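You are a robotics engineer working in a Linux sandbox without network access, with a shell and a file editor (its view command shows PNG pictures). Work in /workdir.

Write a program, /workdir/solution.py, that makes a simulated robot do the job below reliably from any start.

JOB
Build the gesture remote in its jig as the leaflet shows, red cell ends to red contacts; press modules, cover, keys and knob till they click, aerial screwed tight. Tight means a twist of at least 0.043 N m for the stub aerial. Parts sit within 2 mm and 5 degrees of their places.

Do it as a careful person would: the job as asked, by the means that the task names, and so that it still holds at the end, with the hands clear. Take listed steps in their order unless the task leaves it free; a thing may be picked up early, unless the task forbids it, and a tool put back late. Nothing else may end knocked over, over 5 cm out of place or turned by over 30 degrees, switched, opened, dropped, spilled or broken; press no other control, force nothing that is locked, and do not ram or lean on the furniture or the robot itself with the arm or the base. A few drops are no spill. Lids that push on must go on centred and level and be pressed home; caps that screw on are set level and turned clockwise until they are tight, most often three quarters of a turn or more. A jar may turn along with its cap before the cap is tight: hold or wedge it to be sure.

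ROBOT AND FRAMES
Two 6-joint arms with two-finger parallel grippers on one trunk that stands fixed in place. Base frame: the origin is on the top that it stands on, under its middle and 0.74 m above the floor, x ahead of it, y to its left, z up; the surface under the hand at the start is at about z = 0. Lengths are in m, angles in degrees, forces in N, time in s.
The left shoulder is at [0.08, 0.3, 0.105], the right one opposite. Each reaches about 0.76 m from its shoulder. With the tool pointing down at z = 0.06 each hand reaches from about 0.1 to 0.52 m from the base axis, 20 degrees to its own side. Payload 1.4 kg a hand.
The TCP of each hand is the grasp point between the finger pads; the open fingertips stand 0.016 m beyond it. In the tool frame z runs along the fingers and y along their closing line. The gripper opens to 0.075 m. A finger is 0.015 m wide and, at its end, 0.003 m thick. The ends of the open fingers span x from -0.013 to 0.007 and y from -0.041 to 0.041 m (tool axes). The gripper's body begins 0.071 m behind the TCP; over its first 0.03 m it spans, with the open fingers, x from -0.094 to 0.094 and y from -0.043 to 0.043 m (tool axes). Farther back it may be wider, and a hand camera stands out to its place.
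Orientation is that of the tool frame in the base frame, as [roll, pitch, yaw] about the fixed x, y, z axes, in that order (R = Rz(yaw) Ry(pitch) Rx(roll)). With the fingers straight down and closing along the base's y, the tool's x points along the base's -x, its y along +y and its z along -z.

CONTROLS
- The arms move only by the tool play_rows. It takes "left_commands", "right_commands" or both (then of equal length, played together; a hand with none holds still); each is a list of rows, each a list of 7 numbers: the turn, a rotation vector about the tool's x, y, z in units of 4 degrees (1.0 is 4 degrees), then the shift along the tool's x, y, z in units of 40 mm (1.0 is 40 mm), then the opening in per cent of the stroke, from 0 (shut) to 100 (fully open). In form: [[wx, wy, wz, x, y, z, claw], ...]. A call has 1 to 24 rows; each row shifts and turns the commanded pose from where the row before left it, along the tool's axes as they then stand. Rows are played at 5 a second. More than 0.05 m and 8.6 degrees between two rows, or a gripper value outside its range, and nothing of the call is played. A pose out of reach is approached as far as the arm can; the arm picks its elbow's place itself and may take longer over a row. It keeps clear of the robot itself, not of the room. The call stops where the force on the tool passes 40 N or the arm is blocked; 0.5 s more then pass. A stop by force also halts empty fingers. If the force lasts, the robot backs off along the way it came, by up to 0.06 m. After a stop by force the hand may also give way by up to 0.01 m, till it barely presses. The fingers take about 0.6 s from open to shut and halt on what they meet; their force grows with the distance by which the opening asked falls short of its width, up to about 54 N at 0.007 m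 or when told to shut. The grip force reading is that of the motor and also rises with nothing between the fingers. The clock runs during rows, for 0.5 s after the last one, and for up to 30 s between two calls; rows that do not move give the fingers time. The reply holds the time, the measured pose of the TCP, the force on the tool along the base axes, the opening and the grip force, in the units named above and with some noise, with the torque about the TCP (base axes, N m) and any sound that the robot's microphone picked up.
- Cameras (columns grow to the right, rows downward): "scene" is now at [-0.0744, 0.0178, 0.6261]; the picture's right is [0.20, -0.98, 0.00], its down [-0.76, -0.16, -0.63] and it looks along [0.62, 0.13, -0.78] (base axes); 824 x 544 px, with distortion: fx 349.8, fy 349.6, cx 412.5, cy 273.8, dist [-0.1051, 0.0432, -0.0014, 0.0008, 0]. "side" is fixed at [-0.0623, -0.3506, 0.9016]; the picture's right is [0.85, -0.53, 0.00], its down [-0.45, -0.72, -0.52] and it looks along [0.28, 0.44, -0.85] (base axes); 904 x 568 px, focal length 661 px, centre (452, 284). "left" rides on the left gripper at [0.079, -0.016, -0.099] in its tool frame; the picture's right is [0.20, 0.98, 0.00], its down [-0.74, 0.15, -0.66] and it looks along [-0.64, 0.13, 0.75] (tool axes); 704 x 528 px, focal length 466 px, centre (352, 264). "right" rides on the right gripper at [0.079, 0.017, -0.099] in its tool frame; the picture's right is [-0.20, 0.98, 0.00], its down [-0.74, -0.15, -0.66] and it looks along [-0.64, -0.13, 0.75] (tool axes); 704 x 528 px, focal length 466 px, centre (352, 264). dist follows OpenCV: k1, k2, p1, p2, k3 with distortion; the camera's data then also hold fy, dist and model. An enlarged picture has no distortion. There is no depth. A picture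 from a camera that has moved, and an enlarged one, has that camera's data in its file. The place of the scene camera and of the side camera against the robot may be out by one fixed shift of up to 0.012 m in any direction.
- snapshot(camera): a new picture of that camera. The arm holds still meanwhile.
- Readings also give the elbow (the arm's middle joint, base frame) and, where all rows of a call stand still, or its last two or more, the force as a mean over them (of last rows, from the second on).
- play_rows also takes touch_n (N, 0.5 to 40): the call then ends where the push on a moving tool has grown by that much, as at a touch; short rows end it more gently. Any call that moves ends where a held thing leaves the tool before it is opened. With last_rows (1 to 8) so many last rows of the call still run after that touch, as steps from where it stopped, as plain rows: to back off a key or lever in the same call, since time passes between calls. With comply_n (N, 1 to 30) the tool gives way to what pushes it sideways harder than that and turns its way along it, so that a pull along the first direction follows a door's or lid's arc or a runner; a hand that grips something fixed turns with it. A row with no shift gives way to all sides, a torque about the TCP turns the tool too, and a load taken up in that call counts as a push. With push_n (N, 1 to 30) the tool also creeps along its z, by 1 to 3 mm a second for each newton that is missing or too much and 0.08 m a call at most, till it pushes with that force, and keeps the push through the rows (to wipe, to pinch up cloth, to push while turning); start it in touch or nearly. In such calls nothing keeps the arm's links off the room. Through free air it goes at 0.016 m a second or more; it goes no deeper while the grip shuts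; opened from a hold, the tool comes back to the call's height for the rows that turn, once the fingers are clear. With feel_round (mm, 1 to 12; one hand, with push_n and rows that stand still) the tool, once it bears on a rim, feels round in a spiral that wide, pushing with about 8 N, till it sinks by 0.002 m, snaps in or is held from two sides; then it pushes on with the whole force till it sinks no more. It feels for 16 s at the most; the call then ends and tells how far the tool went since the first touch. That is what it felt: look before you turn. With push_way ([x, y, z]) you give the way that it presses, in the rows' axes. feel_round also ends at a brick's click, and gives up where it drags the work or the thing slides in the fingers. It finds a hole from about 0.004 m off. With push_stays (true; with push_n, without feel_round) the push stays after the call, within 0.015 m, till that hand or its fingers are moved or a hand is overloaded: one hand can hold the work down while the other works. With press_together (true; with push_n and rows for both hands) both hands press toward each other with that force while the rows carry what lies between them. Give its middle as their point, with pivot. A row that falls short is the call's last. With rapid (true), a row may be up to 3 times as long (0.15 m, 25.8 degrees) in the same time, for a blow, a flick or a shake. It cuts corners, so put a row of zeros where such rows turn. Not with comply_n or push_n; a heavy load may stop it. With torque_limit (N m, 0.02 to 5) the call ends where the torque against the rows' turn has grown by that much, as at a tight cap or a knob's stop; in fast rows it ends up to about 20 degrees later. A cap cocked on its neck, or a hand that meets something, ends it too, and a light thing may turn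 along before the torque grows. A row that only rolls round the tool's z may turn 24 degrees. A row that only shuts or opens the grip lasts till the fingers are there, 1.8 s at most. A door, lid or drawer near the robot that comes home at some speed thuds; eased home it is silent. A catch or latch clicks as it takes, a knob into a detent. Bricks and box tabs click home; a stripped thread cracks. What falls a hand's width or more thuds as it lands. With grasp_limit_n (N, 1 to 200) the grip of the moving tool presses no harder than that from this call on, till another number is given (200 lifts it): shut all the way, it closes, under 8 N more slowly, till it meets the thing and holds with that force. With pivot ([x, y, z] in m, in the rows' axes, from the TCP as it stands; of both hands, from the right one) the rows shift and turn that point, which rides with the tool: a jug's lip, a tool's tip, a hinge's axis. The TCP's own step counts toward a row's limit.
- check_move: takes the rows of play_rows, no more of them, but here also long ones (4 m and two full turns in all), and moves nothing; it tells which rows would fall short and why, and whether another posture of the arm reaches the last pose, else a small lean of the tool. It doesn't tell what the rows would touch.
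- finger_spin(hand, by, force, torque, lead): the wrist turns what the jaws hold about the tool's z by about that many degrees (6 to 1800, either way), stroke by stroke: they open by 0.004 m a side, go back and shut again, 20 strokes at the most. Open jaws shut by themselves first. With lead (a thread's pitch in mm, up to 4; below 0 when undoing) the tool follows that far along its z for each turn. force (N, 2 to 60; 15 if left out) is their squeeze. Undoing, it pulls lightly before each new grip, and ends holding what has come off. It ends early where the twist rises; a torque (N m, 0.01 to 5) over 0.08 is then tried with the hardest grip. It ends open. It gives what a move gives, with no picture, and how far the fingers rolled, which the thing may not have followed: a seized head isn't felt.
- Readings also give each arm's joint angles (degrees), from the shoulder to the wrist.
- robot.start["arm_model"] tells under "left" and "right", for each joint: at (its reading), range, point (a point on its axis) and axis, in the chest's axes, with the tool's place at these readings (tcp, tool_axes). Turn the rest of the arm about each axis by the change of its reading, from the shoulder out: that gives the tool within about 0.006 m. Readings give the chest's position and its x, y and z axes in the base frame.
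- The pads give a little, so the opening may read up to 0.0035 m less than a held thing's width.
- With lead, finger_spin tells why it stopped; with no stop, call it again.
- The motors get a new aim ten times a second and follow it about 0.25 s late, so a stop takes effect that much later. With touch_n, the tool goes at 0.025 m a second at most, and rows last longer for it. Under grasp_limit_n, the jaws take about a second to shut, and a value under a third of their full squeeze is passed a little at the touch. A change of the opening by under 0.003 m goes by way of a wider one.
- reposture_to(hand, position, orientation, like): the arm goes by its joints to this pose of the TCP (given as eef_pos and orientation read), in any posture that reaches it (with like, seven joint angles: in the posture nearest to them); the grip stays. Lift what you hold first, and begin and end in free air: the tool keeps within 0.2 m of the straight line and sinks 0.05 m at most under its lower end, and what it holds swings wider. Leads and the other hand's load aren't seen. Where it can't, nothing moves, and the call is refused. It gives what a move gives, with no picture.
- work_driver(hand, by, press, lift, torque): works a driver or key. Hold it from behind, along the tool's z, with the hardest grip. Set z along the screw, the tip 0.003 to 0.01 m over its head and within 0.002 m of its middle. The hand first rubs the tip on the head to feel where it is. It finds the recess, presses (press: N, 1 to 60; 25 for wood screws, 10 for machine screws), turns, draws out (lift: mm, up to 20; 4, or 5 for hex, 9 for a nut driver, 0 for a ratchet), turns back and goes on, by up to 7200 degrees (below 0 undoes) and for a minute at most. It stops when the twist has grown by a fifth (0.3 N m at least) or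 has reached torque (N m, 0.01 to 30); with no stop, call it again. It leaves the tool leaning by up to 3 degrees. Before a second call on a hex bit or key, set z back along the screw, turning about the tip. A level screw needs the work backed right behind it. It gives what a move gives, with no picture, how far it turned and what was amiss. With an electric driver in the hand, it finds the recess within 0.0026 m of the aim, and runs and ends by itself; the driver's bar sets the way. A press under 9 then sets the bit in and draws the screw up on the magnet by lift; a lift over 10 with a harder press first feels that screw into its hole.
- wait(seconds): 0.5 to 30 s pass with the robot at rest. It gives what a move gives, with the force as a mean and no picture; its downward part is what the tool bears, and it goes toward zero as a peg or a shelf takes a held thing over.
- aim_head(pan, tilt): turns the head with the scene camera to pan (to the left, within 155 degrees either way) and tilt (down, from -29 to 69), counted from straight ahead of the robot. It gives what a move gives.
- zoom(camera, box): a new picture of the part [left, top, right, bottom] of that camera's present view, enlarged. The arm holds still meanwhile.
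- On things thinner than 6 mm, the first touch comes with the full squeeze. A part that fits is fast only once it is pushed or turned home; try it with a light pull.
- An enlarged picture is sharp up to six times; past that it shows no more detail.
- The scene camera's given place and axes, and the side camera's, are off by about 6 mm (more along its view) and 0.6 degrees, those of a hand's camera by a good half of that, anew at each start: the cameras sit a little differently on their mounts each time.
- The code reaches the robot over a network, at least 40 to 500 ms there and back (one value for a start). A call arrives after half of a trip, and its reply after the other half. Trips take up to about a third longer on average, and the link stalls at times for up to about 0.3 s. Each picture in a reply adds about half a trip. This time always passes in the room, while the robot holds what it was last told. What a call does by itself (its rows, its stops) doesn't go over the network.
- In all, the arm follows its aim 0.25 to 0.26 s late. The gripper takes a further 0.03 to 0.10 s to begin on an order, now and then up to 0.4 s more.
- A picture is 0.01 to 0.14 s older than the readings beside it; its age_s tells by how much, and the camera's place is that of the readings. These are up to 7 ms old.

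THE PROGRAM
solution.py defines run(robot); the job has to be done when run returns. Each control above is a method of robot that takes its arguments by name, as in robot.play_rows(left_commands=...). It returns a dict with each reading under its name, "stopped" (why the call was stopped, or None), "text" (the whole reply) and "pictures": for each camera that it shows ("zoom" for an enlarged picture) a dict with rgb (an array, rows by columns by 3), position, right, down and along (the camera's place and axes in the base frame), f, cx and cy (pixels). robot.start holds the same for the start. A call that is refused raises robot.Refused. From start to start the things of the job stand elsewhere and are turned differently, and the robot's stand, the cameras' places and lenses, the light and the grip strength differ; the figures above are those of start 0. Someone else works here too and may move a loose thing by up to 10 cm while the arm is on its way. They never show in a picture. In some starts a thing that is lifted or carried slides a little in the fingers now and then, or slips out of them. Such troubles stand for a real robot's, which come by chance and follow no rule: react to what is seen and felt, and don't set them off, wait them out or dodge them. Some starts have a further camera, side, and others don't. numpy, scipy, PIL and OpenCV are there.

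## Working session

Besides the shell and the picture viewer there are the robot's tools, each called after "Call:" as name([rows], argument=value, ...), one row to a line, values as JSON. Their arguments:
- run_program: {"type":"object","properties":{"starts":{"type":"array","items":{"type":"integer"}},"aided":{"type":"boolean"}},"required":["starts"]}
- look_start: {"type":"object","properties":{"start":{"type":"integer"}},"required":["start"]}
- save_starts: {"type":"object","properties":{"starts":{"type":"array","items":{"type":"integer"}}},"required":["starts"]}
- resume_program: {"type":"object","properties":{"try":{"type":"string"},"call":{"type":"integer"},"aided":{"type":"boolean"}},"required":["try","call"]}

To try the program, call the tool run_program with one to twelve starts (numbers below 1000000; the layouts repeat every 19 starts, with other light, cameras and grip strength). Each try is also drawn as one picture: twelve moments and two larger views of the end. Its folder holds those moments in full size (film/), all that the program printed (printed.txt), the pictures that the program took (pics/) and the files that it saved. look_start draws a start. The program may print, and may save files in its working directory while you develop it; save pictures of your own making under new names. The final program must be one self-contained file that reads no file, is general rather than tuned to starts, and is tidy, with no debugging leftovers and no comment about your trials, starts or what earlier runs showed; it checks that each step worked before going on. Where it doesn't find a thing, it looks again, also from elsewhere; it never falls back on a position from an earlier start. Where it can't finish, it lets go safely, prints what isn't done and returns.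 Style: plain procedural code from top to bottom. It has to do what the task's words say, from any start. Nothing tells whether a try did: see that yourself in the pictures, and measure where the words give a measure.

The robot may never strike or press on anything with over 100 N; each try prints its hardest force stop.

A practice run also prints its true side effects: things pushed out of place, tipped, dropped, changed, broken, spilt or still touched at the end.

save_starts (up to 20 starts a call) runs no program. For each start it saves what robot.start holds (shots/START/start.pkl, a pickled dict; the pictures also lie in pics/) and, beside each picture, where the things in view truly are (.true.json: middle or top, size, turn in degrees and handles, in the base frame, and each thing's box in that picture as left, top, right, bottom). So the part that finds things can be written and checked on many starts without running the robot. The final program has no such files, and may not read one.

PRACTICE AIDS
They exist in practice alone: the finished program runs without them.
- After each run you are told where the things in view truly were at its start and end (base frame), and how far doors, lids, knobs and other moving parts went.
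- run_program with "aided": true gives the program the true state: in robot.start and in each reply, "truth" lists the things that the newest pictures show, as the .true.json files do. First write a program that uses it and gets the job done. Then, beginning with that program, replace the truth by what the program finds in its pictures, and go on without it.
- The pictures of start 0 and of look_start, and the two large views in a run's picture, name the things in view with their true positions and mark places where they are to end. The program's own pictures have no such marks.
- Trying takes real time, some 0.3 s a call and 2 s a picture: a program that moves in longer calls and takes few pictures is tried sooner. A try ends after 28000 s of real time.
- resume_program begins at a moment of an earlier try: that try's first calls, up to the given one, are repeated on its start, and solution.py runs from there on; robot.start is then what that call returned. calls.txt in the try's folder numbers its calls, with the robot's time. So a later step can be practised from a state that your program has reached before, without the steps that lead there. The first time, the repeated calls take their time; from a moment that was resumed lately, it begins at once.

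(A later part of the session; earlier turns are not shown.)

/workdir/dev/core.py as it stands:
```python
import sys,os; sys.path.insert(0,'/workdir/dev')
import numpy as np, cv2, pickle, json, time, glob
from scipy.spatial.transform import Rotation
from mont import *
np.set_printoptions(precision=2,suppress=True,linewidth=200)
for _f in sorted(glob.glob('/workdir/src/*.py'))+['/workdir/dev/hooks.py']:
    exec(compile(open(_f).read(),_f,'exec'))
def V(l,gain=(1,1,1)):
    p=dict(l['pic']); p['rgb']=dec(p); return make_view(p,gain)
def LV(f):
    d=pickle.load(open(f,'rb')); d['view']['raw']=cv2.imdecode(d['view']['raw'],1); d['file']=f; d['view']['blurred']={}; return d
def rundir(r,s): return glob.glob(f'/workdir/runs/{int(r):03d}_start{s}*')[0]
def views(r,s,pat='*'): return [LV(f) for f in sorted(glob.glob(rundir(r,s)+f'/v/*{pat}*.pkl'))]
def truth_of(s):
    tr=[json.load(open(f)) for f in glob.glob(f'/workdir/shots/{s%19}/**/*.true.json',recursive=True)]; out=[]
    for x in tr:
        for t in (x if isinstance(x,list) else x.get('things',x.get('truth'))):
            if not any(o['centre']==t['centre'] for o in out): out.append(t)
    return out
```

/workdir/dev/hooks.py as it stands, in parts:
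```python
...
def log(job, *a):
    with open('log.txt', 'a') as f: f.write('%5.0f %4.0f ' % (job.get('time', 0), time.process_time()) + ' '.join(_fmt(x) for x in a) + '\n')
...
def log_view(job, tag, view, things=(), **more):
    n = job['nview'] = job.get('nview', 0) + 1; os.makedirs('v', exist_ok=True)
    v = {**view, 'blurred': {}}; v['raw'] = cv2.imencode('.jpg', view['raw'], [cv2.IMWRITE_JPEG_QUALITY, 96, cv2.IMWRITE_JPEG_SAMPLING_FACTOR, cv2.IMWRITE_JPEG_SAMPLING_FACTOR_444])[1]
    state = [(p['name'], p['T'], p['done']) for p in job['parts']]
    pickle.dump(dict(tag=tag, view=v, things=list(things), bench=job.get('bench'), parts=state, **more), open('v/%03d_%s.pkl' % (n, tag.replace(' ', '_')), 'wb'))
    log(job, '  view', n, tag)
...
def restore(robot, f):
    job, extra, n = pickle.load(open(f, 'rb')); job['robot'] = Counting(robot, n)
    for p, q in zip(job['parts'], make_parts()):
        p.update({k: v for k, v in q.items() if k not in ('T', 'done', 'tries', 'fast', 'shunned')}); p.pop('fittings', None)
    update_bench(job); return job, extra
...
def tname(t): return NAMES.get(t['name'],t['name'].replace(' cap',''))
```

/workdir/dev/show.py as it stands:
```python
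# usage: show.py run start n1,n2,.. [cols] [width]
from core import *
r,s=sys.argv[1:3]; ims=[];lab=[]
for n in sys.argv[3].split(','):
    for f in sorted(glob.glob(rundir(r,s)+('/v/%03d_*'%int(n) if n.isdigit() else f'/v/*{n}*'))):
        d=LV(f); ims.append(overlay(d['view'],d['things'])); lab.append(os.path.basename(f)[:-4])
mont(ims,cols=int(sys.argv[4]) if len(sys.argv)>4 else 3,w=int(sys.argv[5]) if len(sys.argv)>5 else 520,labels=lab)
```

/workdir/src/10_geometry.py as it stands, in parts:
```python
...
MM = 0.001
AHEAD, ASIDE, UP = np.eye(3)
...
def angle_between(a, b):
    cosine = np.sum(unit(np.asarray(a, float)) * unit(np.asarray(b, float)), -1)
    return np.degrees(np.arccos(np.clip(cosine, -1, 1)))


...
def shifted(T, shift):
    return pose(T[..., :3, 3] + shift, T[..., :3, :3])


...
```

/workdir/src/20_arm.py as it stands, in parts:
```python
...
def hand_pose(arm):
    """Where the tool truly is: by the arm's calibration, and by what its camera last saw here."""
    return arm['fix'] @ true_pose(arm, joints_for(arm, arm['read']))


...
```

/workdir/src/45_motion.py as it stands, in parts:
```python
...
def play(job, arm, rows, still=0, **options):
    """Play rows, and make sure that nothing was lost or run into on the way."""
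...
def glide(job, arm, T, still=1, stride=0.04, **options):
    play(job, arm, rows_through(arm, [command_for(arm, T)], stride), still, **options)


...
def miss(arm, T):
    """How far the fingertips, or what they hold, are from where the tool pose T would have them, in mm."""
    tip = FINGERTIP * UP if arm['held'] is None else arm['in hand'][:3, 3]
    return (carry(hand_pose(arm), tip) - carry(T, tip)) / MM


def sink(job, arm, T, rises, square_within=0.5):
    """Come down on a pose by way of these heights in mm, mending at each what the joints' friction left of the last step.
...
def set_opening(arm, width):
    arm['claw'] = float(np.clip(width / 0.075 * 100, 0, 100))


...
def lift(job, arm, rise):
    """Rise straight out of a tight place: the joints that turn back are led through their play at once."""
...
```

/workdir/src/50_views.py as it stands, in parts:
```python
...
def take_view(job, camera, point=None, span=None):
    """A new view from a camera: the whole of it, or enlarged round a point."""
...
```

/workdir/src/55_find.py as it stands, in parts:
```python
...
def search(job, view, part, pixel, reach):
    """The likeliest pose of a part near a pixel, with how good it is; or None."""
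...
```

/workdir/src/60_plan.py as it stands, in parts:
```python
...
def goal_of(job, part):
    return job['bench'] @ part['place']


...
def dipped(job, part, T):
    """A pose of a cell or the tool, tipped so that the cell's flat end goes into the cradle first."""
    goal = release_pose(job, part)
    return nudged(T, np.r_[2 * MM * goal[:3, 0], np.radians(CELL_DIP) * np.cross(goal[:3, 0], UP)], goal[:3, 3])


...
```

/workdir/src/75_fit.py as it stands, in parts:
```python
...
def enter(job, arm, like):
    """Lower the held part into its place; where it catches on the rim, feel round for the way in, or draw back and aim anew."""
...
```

```bash
cd /workdir && cat > dev/cells.py <<'EOF'
import sys,glob,re,numpy as np
g=lambda s: np.array(re.search(r'\[(.*?)\]',s).group(1).split(),float)
for d in sorted(sum([glob.glob(f'/workdir/runs/{int(r):03d}_start*') for r in sys.argv[1:]],[])):
    if not glob.glob(d+'/log.txt'): continue
    L=[l for l in open(d+'/log.txt') if 'view' not in l and 'search' not in l]; row=''
    h=np.radians(float([l for l in L if ' bench ' in l][-1].split()[-1])); R=np.array([[np.cos(h),np.sin(h),0],[-np.sin(h),np.cos(h),0],[0,0,1]])
    f=lambda s: '%4.1f %4.1f %4.1f'%tuple(R@g(s))
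    nd=0
    for i,l in enumerate(L):
        if 'DONE cell' in l: nd+=1
        if 'plan cell' in l and 'none' not in l: w=l.split(); plan='%s t%2.0f'%(w[4][0],float(w[8]))
        if 'drawn' in l:
            rest=L[i+1:i+12]; low=[x for x in rest if 'lowered' in x]; pl=[x for x in rest if 'placed cell' in x]
            if not low or not pl: continue
            print(d[-2:],l[:5],nd,plan,'|',f(L[i-1]),'|',f(l),'|',f(low[0]),'|',[x for x in rest if 'release' in x][0].split()[-1][:3],'|',f('['+' '.join(re.findall(r'\[(.*?)\]',pl[0])[1].split()[:3])+']'),' '.join(re.findall(r'\[(.*?)\]',pl[0])[1].split()[3:]), 'OK' if any('DONE' in x for x in rest) else 'no', 'LEFT' if any('left the tool' in x for x in rest) else '')
EOF
python dev/cells.py 25
```

```text
78   179 0 l t12 |  0.2 -1.4  2.9 | -2.7 -0.8  4.5 | -1.4  2.2 -1.0 | 5.0 |  1.4 -0.3 -0.8 -0.1 -6.0 -0.0 OK 
78   249 1 r t 1 | -1.1 -0.2  6.2 |  1.9  2.1  3.0 |  3.5  1.5 -0.1 | 5.0 |  0.3  0.4  4.0 -11.5 -1.4 1.9 no 
78   301 1 r t 1 | -0.5  0.3  6.5 | -0.1  0.6  3.0 |  2.6  0.5  0.8 | 5.0 |  1.4  0.5  3.6 -12.5 2.4 0.4 no 
78   369 1 l t25 | -0.1 -0.4  3.2 |  2.8  0.9  4.4 |  0.3 -1.8 -2.4 | 5.0 |  0.1  0.0 -0.4 0.1 5.4 0.1 OK 
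78   431 2 l t 1 |  0.1  0.5  5.1 | -1.0  1.1  3.6 | -1.6 -0.0  0.7 | 2.0 |  0.2  0.0 -0.7 -1.1 12.9 -0.2 OK 
79   150 0 l t 1 |  0.5 -0.1  6.2 | -0.8  1.1  2.4 | -0.8  1.7 -0.4 | 2.0 |  0.6 -0.6 -1.2 -1.8 2.0 -0.2 OK 
79   193 1 l t 6 | -0.8 -0.8  4.9 |  4.0 -0.1  3.9 |  2.6  0.8 -0.3 | 5.0 |  0.9 -0.1 -0.8 -0.1 -1.6 0.4 OK 
79   232 2 l t 1 | -0.7  0.0  4.3 | -1.4  0.4  3.6 | -0.1 -0.7  0.8 | 5.0 |  0.6  0.5 -0.5 -2.5 -2.8 -0.4 OK 
80   216 0 l t13 | -4.3 -2.8  6.7 | -1.1  0.2  6.2 |  9.7  7.3  0.9 | 2.0 |  3.1  3.0  6.4 -16.0 -2.3 -1.2 no 
80   272 0 r t 8 |  0.4  0.8  4.5 | -2.6  1.2  5.1 | -0.5 -0.7  0.2 | 2.0 | -1.0 -0.6 -1.3 0.4 -2.1 0.2 OK 
80   373 1 r t 2 |  2.8 -1.7  7.4 |  1.1 -0.1  2.8 | -2.1  0.7 -1.5 | 5.0 | -1.4  1.7  4.1 -8.2 12.0 1.8 no 
80   417 1 r t 8 | -1.9  0.8  6.1 |  1.6  0.2  3.9 | -0.7  2.7  1.3 | 5.0 | -1.8  0.8  3.0 14.0 2.2 -2.3 no 
80   474 1 r t18 |  0.4 -0.4  0.1 |  0.8 -1.2  3.1 |  7.9 -1.2 -0.9 | 2.0 |  4.5  4.2  7.4 2.5 0.5 0.0 no 
80   555 1 r t 6 |  0.8 -0.7  3.9 | -2.3  0.7  3.7 | -0.5 -2.1 -0.3 | 2.0 | -1.4  0.8 -1.2 0.6 -1.0 0.2 OK 
80   598 2 r t14 |  0.3  0.3  3.9 |  2.3  0.7  4.5 |  0.4  3.0  1.3 | 5.0 | -1.5  0.5  3.2 13.8 -0.2 -2.1 no 
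80   657 2 l t12 | -0.6  0.6  6.0 |  3.4  0.4  4.1 |  0.7 -0.4 -1.2 | 5.0 |  0.0 -1.2  3.7 0.8 3.9 0.2 OK 
81   204 0 l t 1 | -0.2 -0.2  5.2 | -2.5 -0.0  2.9 | -1.3  1.3  0.6 | 5.0 |  0.5  0.1 -0.8 -0.5 12.1 -0.8 OK 
81   291 1 l t10 | -1.8 -1.4  4.3 |  2.3  1.0  4.1 |  0.8 -1.2 -0.9 | 5.0 |  0.2  0.2 -0.4 0.1 4.9 0.2 OK 
81   342 2 l t15 |  0.5  0.2  5.4 | -1.9  0.2  3.0 | -1.1  2.1  0.0 | 2.0 |  0.2  0.4 -0.6 -2.5 -11.0 0.1 OK 
82   182 0 l t 3 |  0.3 -0.8  4.6 | -1.0  0.4  3.7 | -2.5  2.7 -0.6 | 2.0 | -0.2  1.4  5.2 11.8 8.3 -2.3 no 
82   230 0 l t 6 |  0.4 -0.2  4.7 | -2.8  1.1  5.3 | -0.6 -2.0  0.2 | 5.0 |  0.1  0.2 -0.5 -1.2 -2.3 0.0 OK 
82   269 1 l t 9 |  3.7  2.8  9.2 |  2.0  1.5  4.5 | -2.7 -1.5  0.0 | 5.0 | -0.6 -0.1  5.1 -10.2 2.1 -0.9 no 
82   304 1 l t22 | -0.8  1.1  6.6 | -0.9 -0.3  5.1 | -1.9  0.6  1.6 | 5.0 | -0.7 -1.8 10.2 2.6 0.1 0.6 no 
82   341 1 l t 4 | -1.4 -0.9  5.1 |  4.0  1.4  4.7 |  3.8 -0.6 -1.8 | 5.0 |  0.9  0.6 -0.5 -0.8 -5.0 0.5 OK 
82   381 2 l t20 |  4.1 -1.8 10.5 |  1.8  1.4  9.7 |  4.1 -1.1  0.9 | 2.0 |  3.8  4.5  6.4 13.9 0.7 -1.6 no 
82   622 2 l t 9 | -3.0 -3.4  7.2 | -2.9 -2.0  5.9 | -9.8 -1.2  3.5 | 2.0 | -0.6  0.5 -0.2 1.9 0.8 -2.6 no 
82   800 2 l t 1 |  0.4 -0.3  7.1 | -2.7  0.9  2.3 | -4.0  1.1  0.6 | 2.0 | -0.8 -1.2  5.8 -1.9 1.3 1.7 no 
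82   959 2 l t 1 |  0.8 -0.7  4.9 | -0.6  0.6  5.2 | -0.6  1.3  0.7 | 2.0 |  0.2  0.6 -0.5 0.9 -3.2 0.1 OK 
84   149 0 r t10 |  1.8 -1.2  4.3 | -3.3  1.1  4.8 |  1.2 -2.7  1.3 | 5.0 | -1.6 -0.7  4.2 -8.1 1.1 -0.6 no 
84   201 0 l t26 |  1.4  0.6  4.8 |  0.1  1.1  4.0 | -2.8 -0.5  0.3 | 5.0 | -2.1  0.3  4.4 12.4 4.3 -0.1 no 
84   258 0 r t24 | -0.2 -0.9  0.2 | -0.5 -0.4  2.0 |  1.6 -2.6 -0.9 | 5.0 |  0.1 -0.3 -0.1 -0.5 0.3 -0.3 OK 
84   307 1 l t17 |  0.1 -0.4  4.2 |  3.2  0.7  3.9 | -2.6 -1.7  0.5 | 5.0 | -0.3 -0.5  6.2 6.6 -2.4 2.4 no 
84   347 1 l t 6 | -1.8 -1.4  3.2 |  2.7 -0.4  4.1 |  0.6 -0.5 -0.1 | 5.0 |  1.7 -0.4  3.3 -0.0 0.3 1.0 no 
84   381 1 l t 1 | -2.3 -2.0  4.3 |  4.0  0.7  5.0 | -1.2 -2.0  0.3 | 5.0 |  0.1 -0.5  4.2 6.5 -2.1 2.5 no 
84   434 1 r t 0 |  1.4 -0.5  4.4 | -2.3 -0.6  3.8 |  0.6 -1.6  1.3 | 5.0 | -1.4 -1.0  3.8 -7.6 8.9 -3.4 no 
84   488 1 l t16 | -0.3  0.2  4.4 | -1.8  0.6  4.2 |  1.7  3.5  2.7 | 4.0 |  2.6  1.0  4.4 -13.9 4.3 2.4 no 
84   541 1 r t 2 |  3.3 -2.2  1.5 | -3.0  0.5  3.9 | -1.2 -2.1 -1.2 | 2.0 | -0.5  0.8 -0.9 0.5 -4.5 -0.1 OK 
84   607 2 r t16 |  0.1 -0.8  6.0 |  2.8  1.7  1.4 |  0.3  6.4  2.0 | 2.0 |  0.5  2.0  7.0 11.0 5.9 -4.4 no 
84   674 2 r t24 | -0.2 -0.8  4.3 | -0.4  1.9  3.0 |  3.9  0.2  0.8 | 5.0 |  3.0  0.7  3.5 -13.1 -5.6 1.1 no 
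84   727 2 l t26 | -1.3 -1.8  6.0 |  2.9  0.8  3.8 |  0.2 -1.5 -1.5 | 5.0 |  0.1  0.0 -0.2 -0.3 -1.8 0.3 OK 
85   161 0 r t 9 |  0.9 -1.5  4.4 | -3.5  0.8  3.1 | -1.0 -0.5  0.6 | 3.0 |  0.3 -0.3  0.1 -2.1 2.7 -0.3 OK 
85   208 1 r t18 | -0.8 -0.1  4.9 |  2.3 -1.2  3.5 |  1.3 -0.2 -0.1 | 5.0 | -0.1  0.1 -0.3 0.5 -2.5 -0.1 OK 
85   257 2 r t10 |  1.1  0.4  4.3 | -3.5 -1.2  1.0 | -2.2 -1.2  0.6 | 2.0 |  0.5  0.3 -1.2 -0.1 0.9 -0.1 OK 
87   129 0 r t15 | -0.1 -0.6  4.7 | -1.9  0.5  4.2 | -0.7 -0.5 -0.1 | 2.0 | -1.2 -0.8 -0.3 4.7 2.7 0.9 OK 
87   222 1 r t 1 | -0.1  0.1  5.7 |  2.8  0.4  3.6 |  1.1  1.0  0.1 | 5.0 |  0.5 -0.4 -0.8 0.2 -11.4 -0.0 OK 
87   265 2 r t 2 |  0.6 -0.9  5.0 | -1.6  0.2  3.6 |  0.3 -0.1 -0.2 | 5.0 |  0.5 -0.0 -0.5 -2.2 -13.0 0.5 OK 
89   141 0 r t 2 |  2.7 -1.6  3.5 | -2.0  0.5  4.7 |  0.0 -1.6 -1.1 | 2.0 | -1.1 -0.5 -0.7 1.7 -9.1 0.4 OK 
89   183 1 r t 1 | -0.3 -0.2  4.2 |  1.7  1.6  3.9 |  2.1  0.9 -1.5 | 5.0 |  2.5 -0.5  4.2 4.2 -1.8 0.1 OK 
89   237 2 l t 1 |  0.9 -0.8  3.9 | -2.1  0.4  4.1 | -1.3  0.8 -1.7 | 2.0 |  1.0  0.2 -0.6 -0.0 3.5 -0.7 OK 
90   137 0 r t 8 |  1.8 -1.6  4.9 | -2.1  0.1  3.5 |  0.1 -0.7 -1.3 | 2.0 | -0.6  0.2 -0.3 0.1 -2.2 0.1 OK 
90   186 1 l t 5 | -0.1 -0.6  4.4 |  3.9  1.5  4.6 |  0.9 -1.0 -3.0 | 5.0 |  1.3  0.6 -1.5 -0.1 -10.5 -0.0 OK 
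90   226 2 l t32 |  0.7 -0.5  4.9 | -0.8  0.5  4.0 |  2.7  2.0  0.9 | 5.0 |  1.1  1.0  7.7 -15.5 -5.2 4.1 no 
90   274 2 r t 2 |  1.1  1.1  5.1 | -2.5  0.3  3.6 | -0.1 -1.9  0.3 | 2.0 | -0.2  0.2 -0.7 0.3 -3.0 0.0 OK 
92   172 0 l t13 | -0.4 -0.6  6.3 |  0.4  1.0  5.8 |  2.8  2.2 -1.1 | 2.0 |  1.3 -0.2 -1.4 0.0 -1.7 -1.1 OK 
92   241 1 r t 2 |  0.0  0.0  4.7 |  1.2  1.7  4.4 | -1.1  3.3  1.2 | 4.0 | -2.6  1.1  3.5 15.2 1.8 -3.1 no 
92   284 1 r t15 | -0.6  0.6  5.0 |  0.9  0.3  4.0 | -0.9  3.3  1.3 | 5.0 | -3.0  0.9  3.3 15.3 -4.7 -3.5 no 
92   345 1 l t 7 | -0.0  0.4  4.4 |  3.2  0.5  3.6 |  1.1 -0.5 -2.9 | 5.0 |  1.0  0.3 -1.0 -0.1 -3.8 0.1 OK 
92   410 2 r t10 |  1.5 -1.2  4.0 | -2.0  0.9  4.0 | -0.3 -0.9  0.7 | 2.0 |  0.5 -0.4 -0.5 -0.3 3.3 -0.1 OK 
94   159 0 l t15 |  0.6 -0.1  4.4 | -1.4  0.9  3.2 | -0.6  1.1  0.3 | 5.0 |  0.4 -0.5 -1.0 -1.4 8.4 -0.2 OK 
94   207 1 l t10 | -0.5 -0.4  4.9 |  2.2 -1.6  3.7 |  1.5  0.4 -0.6 | 5.0 |  0.4 -0.6 -0.6 -0.2 4.3 0.1 OK 
94   355 2 l t 1 |  0.0  0.3  5.1 | -2.6  0.6  2.1 | -1.8  0.7 -0.6 | 2.0 |  0.6 -0.3 -1.1 -2.1 5.9 -0.0 OK 
```

```bash
cd /workdir && cat build.py; ls dev; cat dev/x_aer.py | head -40; ls runs/025_start78/cp | head -8; ls runs/025_start92/cp | head -8;  cat runs/025_start78/end_truth.json | head -c 700
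```

```text
# build.py [final | extra dev files...]
import sys,glob,re
src=''.join(open(f).read() for f in sorted(glob.glob('/workdir/src/*.py')))
if sys.argv[1:]==['final']:
    src=''.join(l for l in src.splitlines(True) if '#DEV' not in l).rstrip()+'\n'
else:
    src+=''.join('\n'+open(f).read() for f in ['/workdir/dev/hooks.py']+sys.argv[1:])
open('/workdir/solution.py','w').write(src); compile(src,'solution.py','exec'); print(len(src.splitlines()),'lines')
import dis,builtins,types
g={'__name__':'x'}; exec(compile(src,'solution.py','exec'),g); used=set()
def walk(c):
    for i in dis.get_instructions(c):
        if i.opname in('LOAD_GLOBAL','LOAD_NAME'):
            used.add(i.argval)
            if i.opname=='LOAD_GLOBAL' and i.argval not in g and not hasattr(builtins,i.argval): print('UNDEFINED',i.argval,'in',c.co_name)
    for k in c.co_consts:
        if isinstance(k,types.CodeType): walk(k)
walk(compile(src,'solution.py','exec'))
if sys.argv[1:]==['final']: print('unused:',[k for k in g if k not in used and not k.startswith('__') and k!='run'])
P.pkl
__pycache__
armdata.pkl
ba.py
body.pkl
body2.pkl
body3.pkl
cams.pkl
cells.py
core.py
ed.py
fing.pkl
fing2.pkl
fitpar.py
hooks.py
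inhand.py
kin.py
models.py
mont.py
rect.py
show.py
t1.py
t10.py
t11.py
t12.py
t13.py
t14.py
t15.py
t16.py
t17.py
t18.py
t19.py
t2.py
t20.py
t21.py
t22.py
t23.py
t24.py
t25.py
t26.py
t27.py
t28.py
t3.py
t4.py
t5.py
t6.py
t7.py
t8.py
t9.py
x1.py
x2.py
x3.py
x_aer.py
x_awk.py
x_body.py
x_spin.py
def build(job):
    for kind in ('board', 'cover', 'aerial'):
        while left := [part for part in job['parts'] if part['kind'] == kind and not part['done']]:
            part = left[0]
            if part['tries'] >= 4:
                raise RuntimeError('gave up on the %s' % part['name'])
            part['tries'] += 1
            try:
                handle(job, part)
            except (RuntimeError, ValueError, job['robot'].Refused) as trouble:
                print('Trying again: %s.' % trouble)
                log_trouble(job, trouble)
            checkpoint(job, 'after ' + part['name'])
0053_calibrated.pkl
0070_over_cell.pkl
0091_after_cell.pkl
0110_over_cell.pkl
0132_after_cell.pkl
0149_over_cell.pkl
0170_after_cell.pkl
0190_over_cell.pkl
0053_calibrated.pkl
0070_over_cell.pkl
0089_after_cell.pkl
0110_over_cell.pkl
0130_after_cell.pkl
0142_over_cell.pkl
0162_after_cell.pkl
0179_over_cell.pkl
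[]# notes (dev only)
```

```bash
cd /workdir && cat > dev/x_cell.py <<'EOF'
def peek(job, arm, part, tag):
    goal = goal_of(job, part)
    view = take_view(job, arm['side'], goal[:3, 3], 0.075); log_view(job, tag, view, [(part['shape'], goal)])
    ts = [t for t in job['robot'].last.get('truth', []) if tname(t) == part['name']]
    B = job['bench'][:3, :3].T
    if ts:
        t = min(ts, key=lambda t: np.linalg.norm(t['centre'] - goal[:3, 3]))
        E = hand_pose(arm) @ arm['in hand']
        log(job, 'PEEK', tag, 'true', B @ (np.array(t['centre']) - goal[:3, 3]) / MM, 'yaw', t['yaw'], 'tilt', t['tilt'], 'believed', B @ (E[:3, 3] - goal[:3, 3]) / MM, angle_between(E[:3, 0], UP) - 90)
def lower_cell(job, arm, T):
    part = arm['held']
    redward, tipped_in = goal_of(job, arm['held'])[:3, 0], dipped(job, arm['held'], T)
    peek(job, arm, part, 'before')
    sink(job, arm, tipped_in, (13, 10, 7, 4.5))
    peek(job, arm, part, 'dipped')
    for along in (3.5, 6):
        glide(job, arm, shifted(tipped_in, (4 * UP - along * redward) * MM), stride=0.003)
    peek(job, arm, part, 'drawn')
    glide(job, arm, shifted(T, (min(miss(arm, T) @ redward, 0) * redward + UP) * MM), stride=0.002)
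    peek(job, arm, part, 'levelled')
    for _ in range(2):
        if miss(arm, T)[2] > 0.8:
            glide(job, arm, shifted(hand_pose(arm), -miss(arm, T)[2] * MM * UP), stride=0.003)
    peek(job, arm, part, 'lowered')
def run(robot):
    job, like = restore(robot, '/workdir/runs/025_start78/cp/0110_over_cell.pkl')
    arm = next(a for a in job['arms'] if a['held'] is not None); part = arm['held']
    enter(job, arm, like)
    set_opening(arm, 0.024); arm['held'] = None
    play(job, arm, [], 2)
    peek(job, arm, part, 'opened')
    lift(job, arm, 0.03)
    peek(job, arm, part, 'lifted')
EOF
python build.py dev/x_cell.py; sed -n 105,113p runs/025_start78/calls.txt | cut -c1-150
```

```text
2432 lines
105 217.6 s play_rows
106 219.5 s play_rows
107 221.6 s play_rows
108 227.3 s play_rows
109 229.8 s play_rows
110 231.3 s play_rows
111 231.7 s snapshot
112 232.3 s zoom
113 234.1 s play_rows
```

Call:
resume_program(try="025_start78", call=110, aided=true)

```text
start 78: the program ran to its end; ended at 263 s after 29 calls; force stops 0; side effects: none; picture: runs/026_start78/film.png
truly, at the start (base frame, m): red-tipped cell middle [0.268, 0.392, 0.007], turned 56.0 degrees; red-tipped cell middle [0.145, -0.095, 0.007], turned -40.0 degrees; red-tipped cell middle [0.221, 0.062, 0.025], turned -23.0 degrees; main board middle [0.44, 0.225, 0.043], turned -90.0 degrees; tilt module middle [0.444, 0.067, 0.024], turned 38.0 degrees; screen module middle [0.334, -0.279, 0.025], turned -19.0 degrees; radio module middle [0.273, -0.365, 0.007], turned 86.0 degrees; buzzer middle [0.452, 0.126, 0.025], turned 87.0 degrees; remote cover middle [0.458, -0.241, 0.036], turned 98.0 degrees; blue key cap middle [0.496, -0.037, 0.024], turned 69.0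 degrees; purple key cap middle [0.345, -0.377, 0.006], turned -144.0 degrees; yellow key cap middle [0.374, -0.099, 0.024], turned 125.0 degrees; green key cap middle [0.234, -0.186, 0.024], turned -158.0 degrees; red key cap middle [0.358, -0.182, 0.024], turned 149.0 degrees; white key cap middle [0.159, -0.143, 0.006], turned 19.0 degrees; speed knob middle [0.347, 0.372, 0.008], turned 171.0 degrees
truly, at the end (base frame, m): red-tipped cell middle [0.268, 0.392, 0.007], turned 56.0 degrees; red-tipped cell middle [0.351, 0.013, 0.034], turned 88.0 degrees; red-tipped cell middle [0.378, 0.009, 0.028], turned -90.0 degrees; main board middle [0.44, 0.225, 0.043], turned -90.0 degrees; tilt module middle [0.444, 0.067, 0.024], turned 38.0 degrees; screen module middle [0.334, -0.279, 0.025], turned -19.0 degrees; radio module middle [0.273, -0.365, 0.007], turned 86.0 degrees; buzzer middle [0.452, 0.126, 0.025], turned 86.0 degrees; remote cover middle [0.458, -0.241, 0.036], turned 98.0 degrees; blue key cap middle [0.496, -0.037, 0.024], turned 69.0 degrees; purple key cap middle [0.345, -0.377, 0.006], turned -144.0 degrees; yellow key cap middle [0.374, -0.099, 0.024], turned 124.0 degrees; green key cap middle [0.234, -0.186, 0.024], turned -158.0 degrees; red key cap middle [0.358, -0.182, 0.024], turned 149.0 degrees; white key cap middle [0.159, -0.143, 0.006], turned 19.0 degrees; speed knob middle [0.347, 0.372, 0.008], turned 171.0 degrees
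```

```bash
cd /workdir && grep -E 'PEEK|sink|in hand' runs/026_start78/log.txt | cut -c1-200; python dev/show.py 26 78 before,dipped,drawn,levelled,lowered,opened,lifted 4 380
```

```text
  233    2 in hand cell 0.44 [-0.3 0.0 1.9 -0.0 -1.4 -0.6] w 13.00 [44.2 44.4 31.1 28.5 29.4 20.5 26.2 19.3]
  239    2    sink 19.00 [-2.0 -3.1 17.7] [-0.6 0.9 -0.0] F -2.10
  240    2    sink 16.00 [0.6 -0.3 15.3] [-0.1 0.1 -0.1] F 0.30
  242    2    sink 13.00 [0.8 0.7 14.9] [-0.0 -0.0 -0.1] F -0.70
  242    2 in hand cell 0.45 [-0.6 -0.1 0.8 0.0 -0.1 0.0] w 13.00 []
  242    2 PEEK before true [-4.4 0.2 19.6] yaw 89.00 tilt 160 believed [-0.6 1.2 19.3] -0.22
  245    2    sink 13 [0.9 -3.5 12.4] [-1.0 -0.5 -0.9] F 0.70
  246    2    sink 10 [-0.3 1.2 10.1] [0.3 0.1 0.2] F -1.20
  247    2    sink 7 [0.5 1.5 8.3] [0.4 0.0 0.2] F 1.30
  249    2    sink 4.50 [-0.9 -1.1 3.3] [0.1 0.2 0.2] F 0.80
  249    2 PEEK dipped true [-6.4 -3.8 8.6] yaw 90.00 tilt 160 believed [-1.2 -1.2 8.4] -8.20
  252    2 PEEK drawn true [-2.4 -2.8 9.6] yaw 90.00 tilt 159 believed [2.4 0.4 9.6] -8.71
  254    2 PEEK levelled true [-9.4 3.1 11.6] yaw 91.00 tilt 159 believed [-3.7 3.9 9.7] -2.24
  258    2 PEEK lowered true [-8.4 3.2 9.6] yaw 90.00 tilt 160 believed [-2.5 4.6 6.9] -1.82
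  260    2 PEEK opened true [-7.4 -0.8 5.6] yaw 88.00 tilt 131 believed [1.0 1.1 1.6] -0.40
  263    2 PEEK lifted true [-7.4 -0.8 5.6] yaw 88.00 tilt 131 believed [3.3 -0.1 30.7] 0.27
```

View /tmp/a.png

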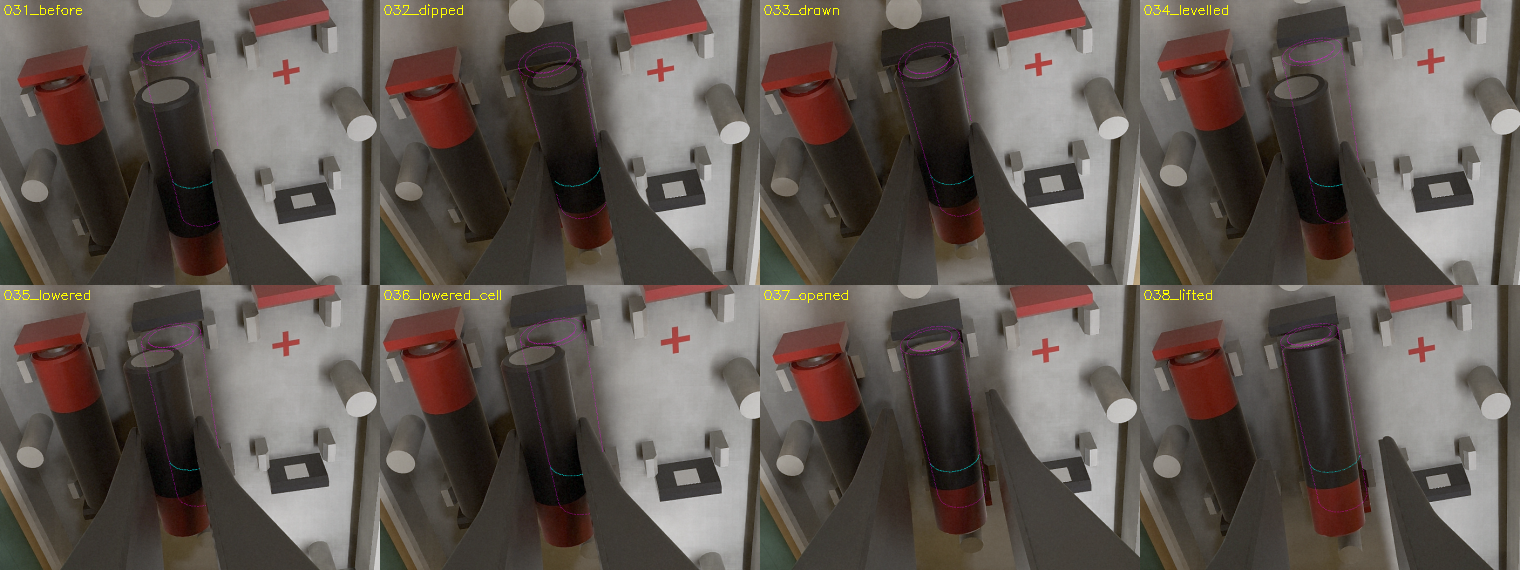

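```bash
cd /workdir && grep -v '  search\|sink\|locate\|remote\|checkpoint' runs/025_start82/log.txt | awk '$1>=385 && $1<=1130' | grep -E 'plan|look|grip|placed|DONE|ERR|reply|found|lowered|felt' | grep -v '  view' | cut -c1-150 | head -75
```

```text
  388   62 placed cell [38.9 17.3 13.8 91.5 95.2 122.1] 0.83 [4.5 -3.8 6.4 13.9 0.7 -1.6] off 5.89
  398   62 placed cell [23.0 53.6 61.3 52.7 51.2 56.6] 0.38 [3.3 -3.3 11.7 -2.0 0.3 -5.2] off 10.04
  398   62 plan cell left 1.81 True tilt 2.05 3.64 6.02  
  400   64 look cell (0.64 0.69) [23.2 -7.0 -4.4] 16.02 26.64
  400   65 plan cell left 10.70 False tilt 15.77 21.26 17.71  (to [345.0 305.0 24.9] 0.00)
  405   67 look cell (0.71 0.79) [-0.1 -1.6 -1.5] 22.91 25.36
  405   67 plan cell none [362.6 50.6 34.2] 22.91
  405   69 plan cell left 26.34 False tilt 6.98 10.98 17.25 rough (to [345.0 305.0 25.1] 21.21)
  418   69 grip 25.71 1.00 [0.9 1.1 3.0] gap 3.50
  421   69 ERR 319 the fingers missed the cell 
  421   71 plan cell left 26.85 False tilt 6.98 1.79 179.72 rough (to [345.0 305.0 25.1] 21.21)
  433   72 look cell (0.63 0.89) [1.3 -2.7 -4.2] 31.04 22.89
  433   74 plan cell left 10.03 False tilt 0.19 17.66 165.43  (to [345.0 305.0 24.9] 0.00)
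  443   75 look cell (0.67 0.37) [1.3 -4.6 -8.6] 30.83 13.79
  443   76 plan cell none [364.6 46.0 25.5] 30.83
  443   77 plan cell left 32.98 False tilt 1.00 27.67 133.22 rough (to [345.0 305.0 25.5] 30.83)
  455   79 look cell (0.68 0.89) [1.3 8.5 4.6] 30.53 21.93
  455   80 plan cell right 36.13 False tilt 10.19 785.39 154.73 rough (to [150.0 65.0 7.1] 23.80)
  476   81 look cell (0.67 0.78) [-2.0 -7.8 3.8] 30.86 21.98
  476   83 plan cell right 30.64 False tilt 15.75 10.68 12.71 rough (to [150.0 65.0 8.3] 29.71)
  486   83 grip 25.71 13.20 [4.4 3.0 0.6] gap 2.50
  500   84 look cell (0.55 0.59) [-1.3 -1.3 -1.9] 1.87 -1.02
  500   85 plan cell left 3.73 True tilt 15.25 548.59 20.07  
  520   85 look cell (0.58 0.62) [-0.6 -0.5 -0.6] 1.68 -0.21
  520   86 plan cell left 2.87 True tilt 15.40 1.07 0.90  
  528   86 grip 14.00 13.00 [-0.6 -0.5 0.4] gap 3.50
  551   87   reply 386 stopped in row 6 (left hand): the force on the tool passed its limit at 43 N (the readings are from after the   F [-1.3 -4.6 17
  551   87 ERR 386 the left hand was stopped 
  567   89 look cell (0.59 0.61) [0.1 -2.9 -3.5] 0.80 0.87
  567   91 plan cell left 5.64 True tilt 9.35 4.49 18.73  
  573   92 look cell (0.68 0.69) [1.7 -1.8 0.1] 0.72 0.16
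  573   94 plan cell left 5.45 True tilt 9.43 1.69 1.13  
  583   94 grip 14.00 13.10 [0.8 -0.4 -0.3] gap 5.00
  626   97 lowered cell [-1.1 9.8 3.5]
  629   98 placed cell [40.6 23.2 23.0 23.4 25.0 28.5] 0.20 [0.5 0.6 -0.2 1.9 0.8 -2.6] off 1.88
  633   99 placed cell [43.6 42.1 27.9 44.4 50.0 32.4] 0.24 [-0.2 2.9 5.4 -15.8 -1.8 -3.6] off 4.45
  633  101 plan cell left 6.85 True tilt 15.24 11.60 16.19  
  639  104 look cell (0.45 0.76) [14.1 4.9 -1.7] 8.82 21.79
  639  108 plan cell right 37.08 False tilt 7.48 784.96 95.31 rough (to [150.0 65.0 11.3] 13.27)
  670  109 look cell (0.50 0.85) [1.9 -3.6 9.5] 7.79 27.92
  670  110 plan cell left 2.93 True tilt 2.52 553.73 155.59  
  695  112 look cell (0.49 0.60) [-0.9 0.1 -3.3] 6.92 25.01
  695  113 plan cell left 7.05 True tilt 15.04 7.69 15.03  
  706  113 ERR 482 the fingers did not get round the cell 
  706  115 plan cell left 8.16 False tilt 30.45 16.25 16.98  (to [345.0 305.0 24.9] 0.00)
  711  117 look cell (0.56 0.85) [0.7 5.2 0.8] 8.03 25.46
  711  120 plan cell left 8.24 False tilt 31.09 4.99 5.25  (to [345.0 305.0 24.9] 0.00)
  724  120 ERR 493 the fingers did not get round the cell 
  724  122 plan cell right 8.69 False tilt 31.09 782.30 171.87  (to [150.0 65.0 6.9] 0.00)
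  745  125 look cell (0.63 0.73) [-18.9 -9.1 0.2] 13.00 23.90
  745  126 plan cell left 3.58 True tilt 2.25 551.83 145.84  
  764  128 look cell (0.59 0.50) [-0.1 -1.5 0.4] 10.19 25.51
  764  128 plan cell left 2.79 True tilt 1.10 31.39 3.67  
  768  131 look cell (0.60 0.69) [-0.3 0.3 1.4] 10.05 26.94
  768  131 plan cell left 2.15 True tilt 1.25 3.09 1.18  
  783  131 grip 14.00 14.60 [-1.1 0.0 -0.0] gap 5.00
  802  133 lowered cell [1.1 4.0 0.6]
  805  134 placed cell [29.3 30.9 23.1 30.7 28.2 23.2] 0.15 [-1.2 0.8 5.8 -1.9 1.3 1.7] off 2.77
  809  135 placed cell [33.2 37.1 34.6 33.0 33.8 32.4] 0.14 [2.8 2.4 5.6 -4.6 0.3 5.3] off 5.91
  809  136 plan cell right 3.63 True tilt 5.44 762.95 164.91  
  827  138 look cell (0.61 0.84) [23.9 5.0 3.3] 10.95 26.22
  827  139 plan cell left 2.97 True tilt 0.77 553.30 114.97  
  847  142 look cell (0.42 0.80) [-25.4 -6.6 -1.6] 4.21 27.12
  847  142 plan cell left 2.93 True tilt 5.85 19.59 31.25  
  853  145 look cell (0.61 0.42) [1.0 -1.5 -2.1] 9.18 23.16
  853  146 plan cell left 4.48 True tilt 9.17 6.68 15.35  
  864  146 grip 14.00 13.10 [-0.5 -0.4 -1.0] gap 2.50
  868  147 ERR 572 the cell lies awkwardly in the fingers 
  880  149 look cell (0.43 0.52) [8.6 1.9 -2.1] 1.64 24.69
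  884  150 placed cell [13.8 21.6 20.8 19.4 16.8 12.7] 0.13 [-1.4 1.6 6.1 -8.9 0.4 0.7] off 2.92
  884  151 plan cell right 4.16 True tilt 14.40 758.54 168.74  
  904  153 look cell (0.62 0.57) [10.5 7.3 0.5] 15.86 21.99
  904  156 plan cell right 10.45 False tilt 15.85 30.79 23.88  (to [150.0 65.0 6.9] 0.00)
  913  159 look cell (0.60 0.71) [-1.9 -4.8 5.2] 13.13 24.14
  913  160 plan cell left 4.29 True tilt 3.15 548.60 145.17  
```

```bash
cd /workdir && grep -v '  search\|sink\|checkpoint' runs/025_start81/log.txt | awk '$1>=1165' | cut -c1-150 | head -40; grep -n 'aerial' runs/025_start81/log.txt | head -8 | cut -c1-150
```

```text
 1166   94 over knob [-0.3 0.4 9.6] [0.0 0.0 0.0]
 1168   94   reply 718  {'heard': 'snap'} F [2.1 -2.8 7.3] [-1.0 -1.7 0.4]
 1168   94 lowered knob [-0.8 0.9 1.2]
 1168   94 release gap 5.00
 1171   94 locate left 0.58 [0.6 -0.0 -1.5 -0.3 0.3 0.1]
 1171   94 remote 0.41 [0.2 -0.1 -0.0 -0.0 0.0 -0.2]
 1171   94   view 155 aim
 1171   94 placed knob [104.8 99.8 99.6] 0.55 [-0.5 0.5 0.7 0.2 1.3 -0.1] off 0.50
 1171   94   view 156 placed knob
 1171   94 DONE knob fast True off 0.50
 1171   95 plan aerial right 18.08 False tilt 0.31 691.86 172.47  (to [315.0 -145.0 24.5] 90.00)
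 1189   95 locate right 0.70 [2.0 1.1 -0.1 0.0 0.1 -0.1]
 1189   95 outline aerial 0.19
 1189   95   view 157 look aerial
 1189   95 look aerial None None None None
 1189   95 ERR 728 the aerial is not where it was 
 1189   95   view 158 scan right
 1200   95   view 159 scan scene
 1200   96 found aerial [271.2 327.4 24.5] 92.48 0.88 0.88
 1200   96   view 160 close black
 1200   96 plan aerial left 17.94 False tilt 2.51 305.31 21.13  (to [135.0 5.0 6.5] 90.00)
 1207   96 locate left 0.90 [0.0 1.2 0.0 0.0 -0.2 0.2]
 1207   97   view 161 look aerial
 1207   97 look aerial (0.81 0.78) [-1.1 0.7 -0.7] 92.56 17.25
 1207   98 plan aerial left 17.30 False tilt 2.58 2.30 0.51  (to [135.0 5.0 6.5] 90.00)
 1217   98 grip 13.00 12.00 [-0.4 -0.2 -1.3] gap 5.00
 1225   98 in hand aerial 0.81 [-0.0 0.0 0.7 0.0 -0.5 0.3] w 12.00 []
 1225   98   view 162 hand aerial
 1233   98 locate left 0.64 [-1.6 0.0 0.1 -0.0 0.0 0.0]
 1233   99   view 163 look aerial
 1233   99 look aerial (0.80 0.75) [-2.5 -0.1 0.3] 92.11 2.72
 1233   99 plan aerial left 17.34 False tilt 2.12 2.16 2.77  (to [135.0 5.0 6.5] 90.00)
 1236   99 locate left 0.85 [1.6 -0.0 0.0 -0.0 -0.0 0.0]
 1236  100   view 164 look aerial
 1236  100 look aerial (0.81 0.74) [1.5 -0.4 0.9] 92.02 0.86
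 1236  101 plan aerial left 17.29 False tilt 2.04 1.26 0.46  (to [135.0 5.0 6.5] 90.00)
 1246  101 grip 13.00 12.00 [-0.8 0.0 0.1] gap 5.00
 1249  101 in hand aerial 0.82 [0.5 0.0 0.6 0.0 0.7 0.3] w 12.00 []
 1249  101   view 165 hand aerial
 1257  101 locate left 0.82 [0.8 -0.0 0.0 -0.0 -0.0 0.0]
12:   15    5   search aerial [(646, 0.39, 0.59, 91), (240, 0.11, 0.51, 91), (146, 0.07, 0.46, 1)]
14:   15    6 found aerial [415.5 -96.1 24.4] 90.30 0.44 0.70
945: 1171   95 plan aerial right 18.08 False tilt 0.31 691.86 172.47  (to [315.0 -145.0 24.5] 90.00)
947: 1189   95   search aerial [(-293, 0.17, -0.78, 90)]
948: 1189   95 outline aerial 0.19
949: 1189   95   view 157 look aerial
950: 1189   95 look aerial None None None None
951: 1189   95 ERR 728 the aerial is not where it was 
```

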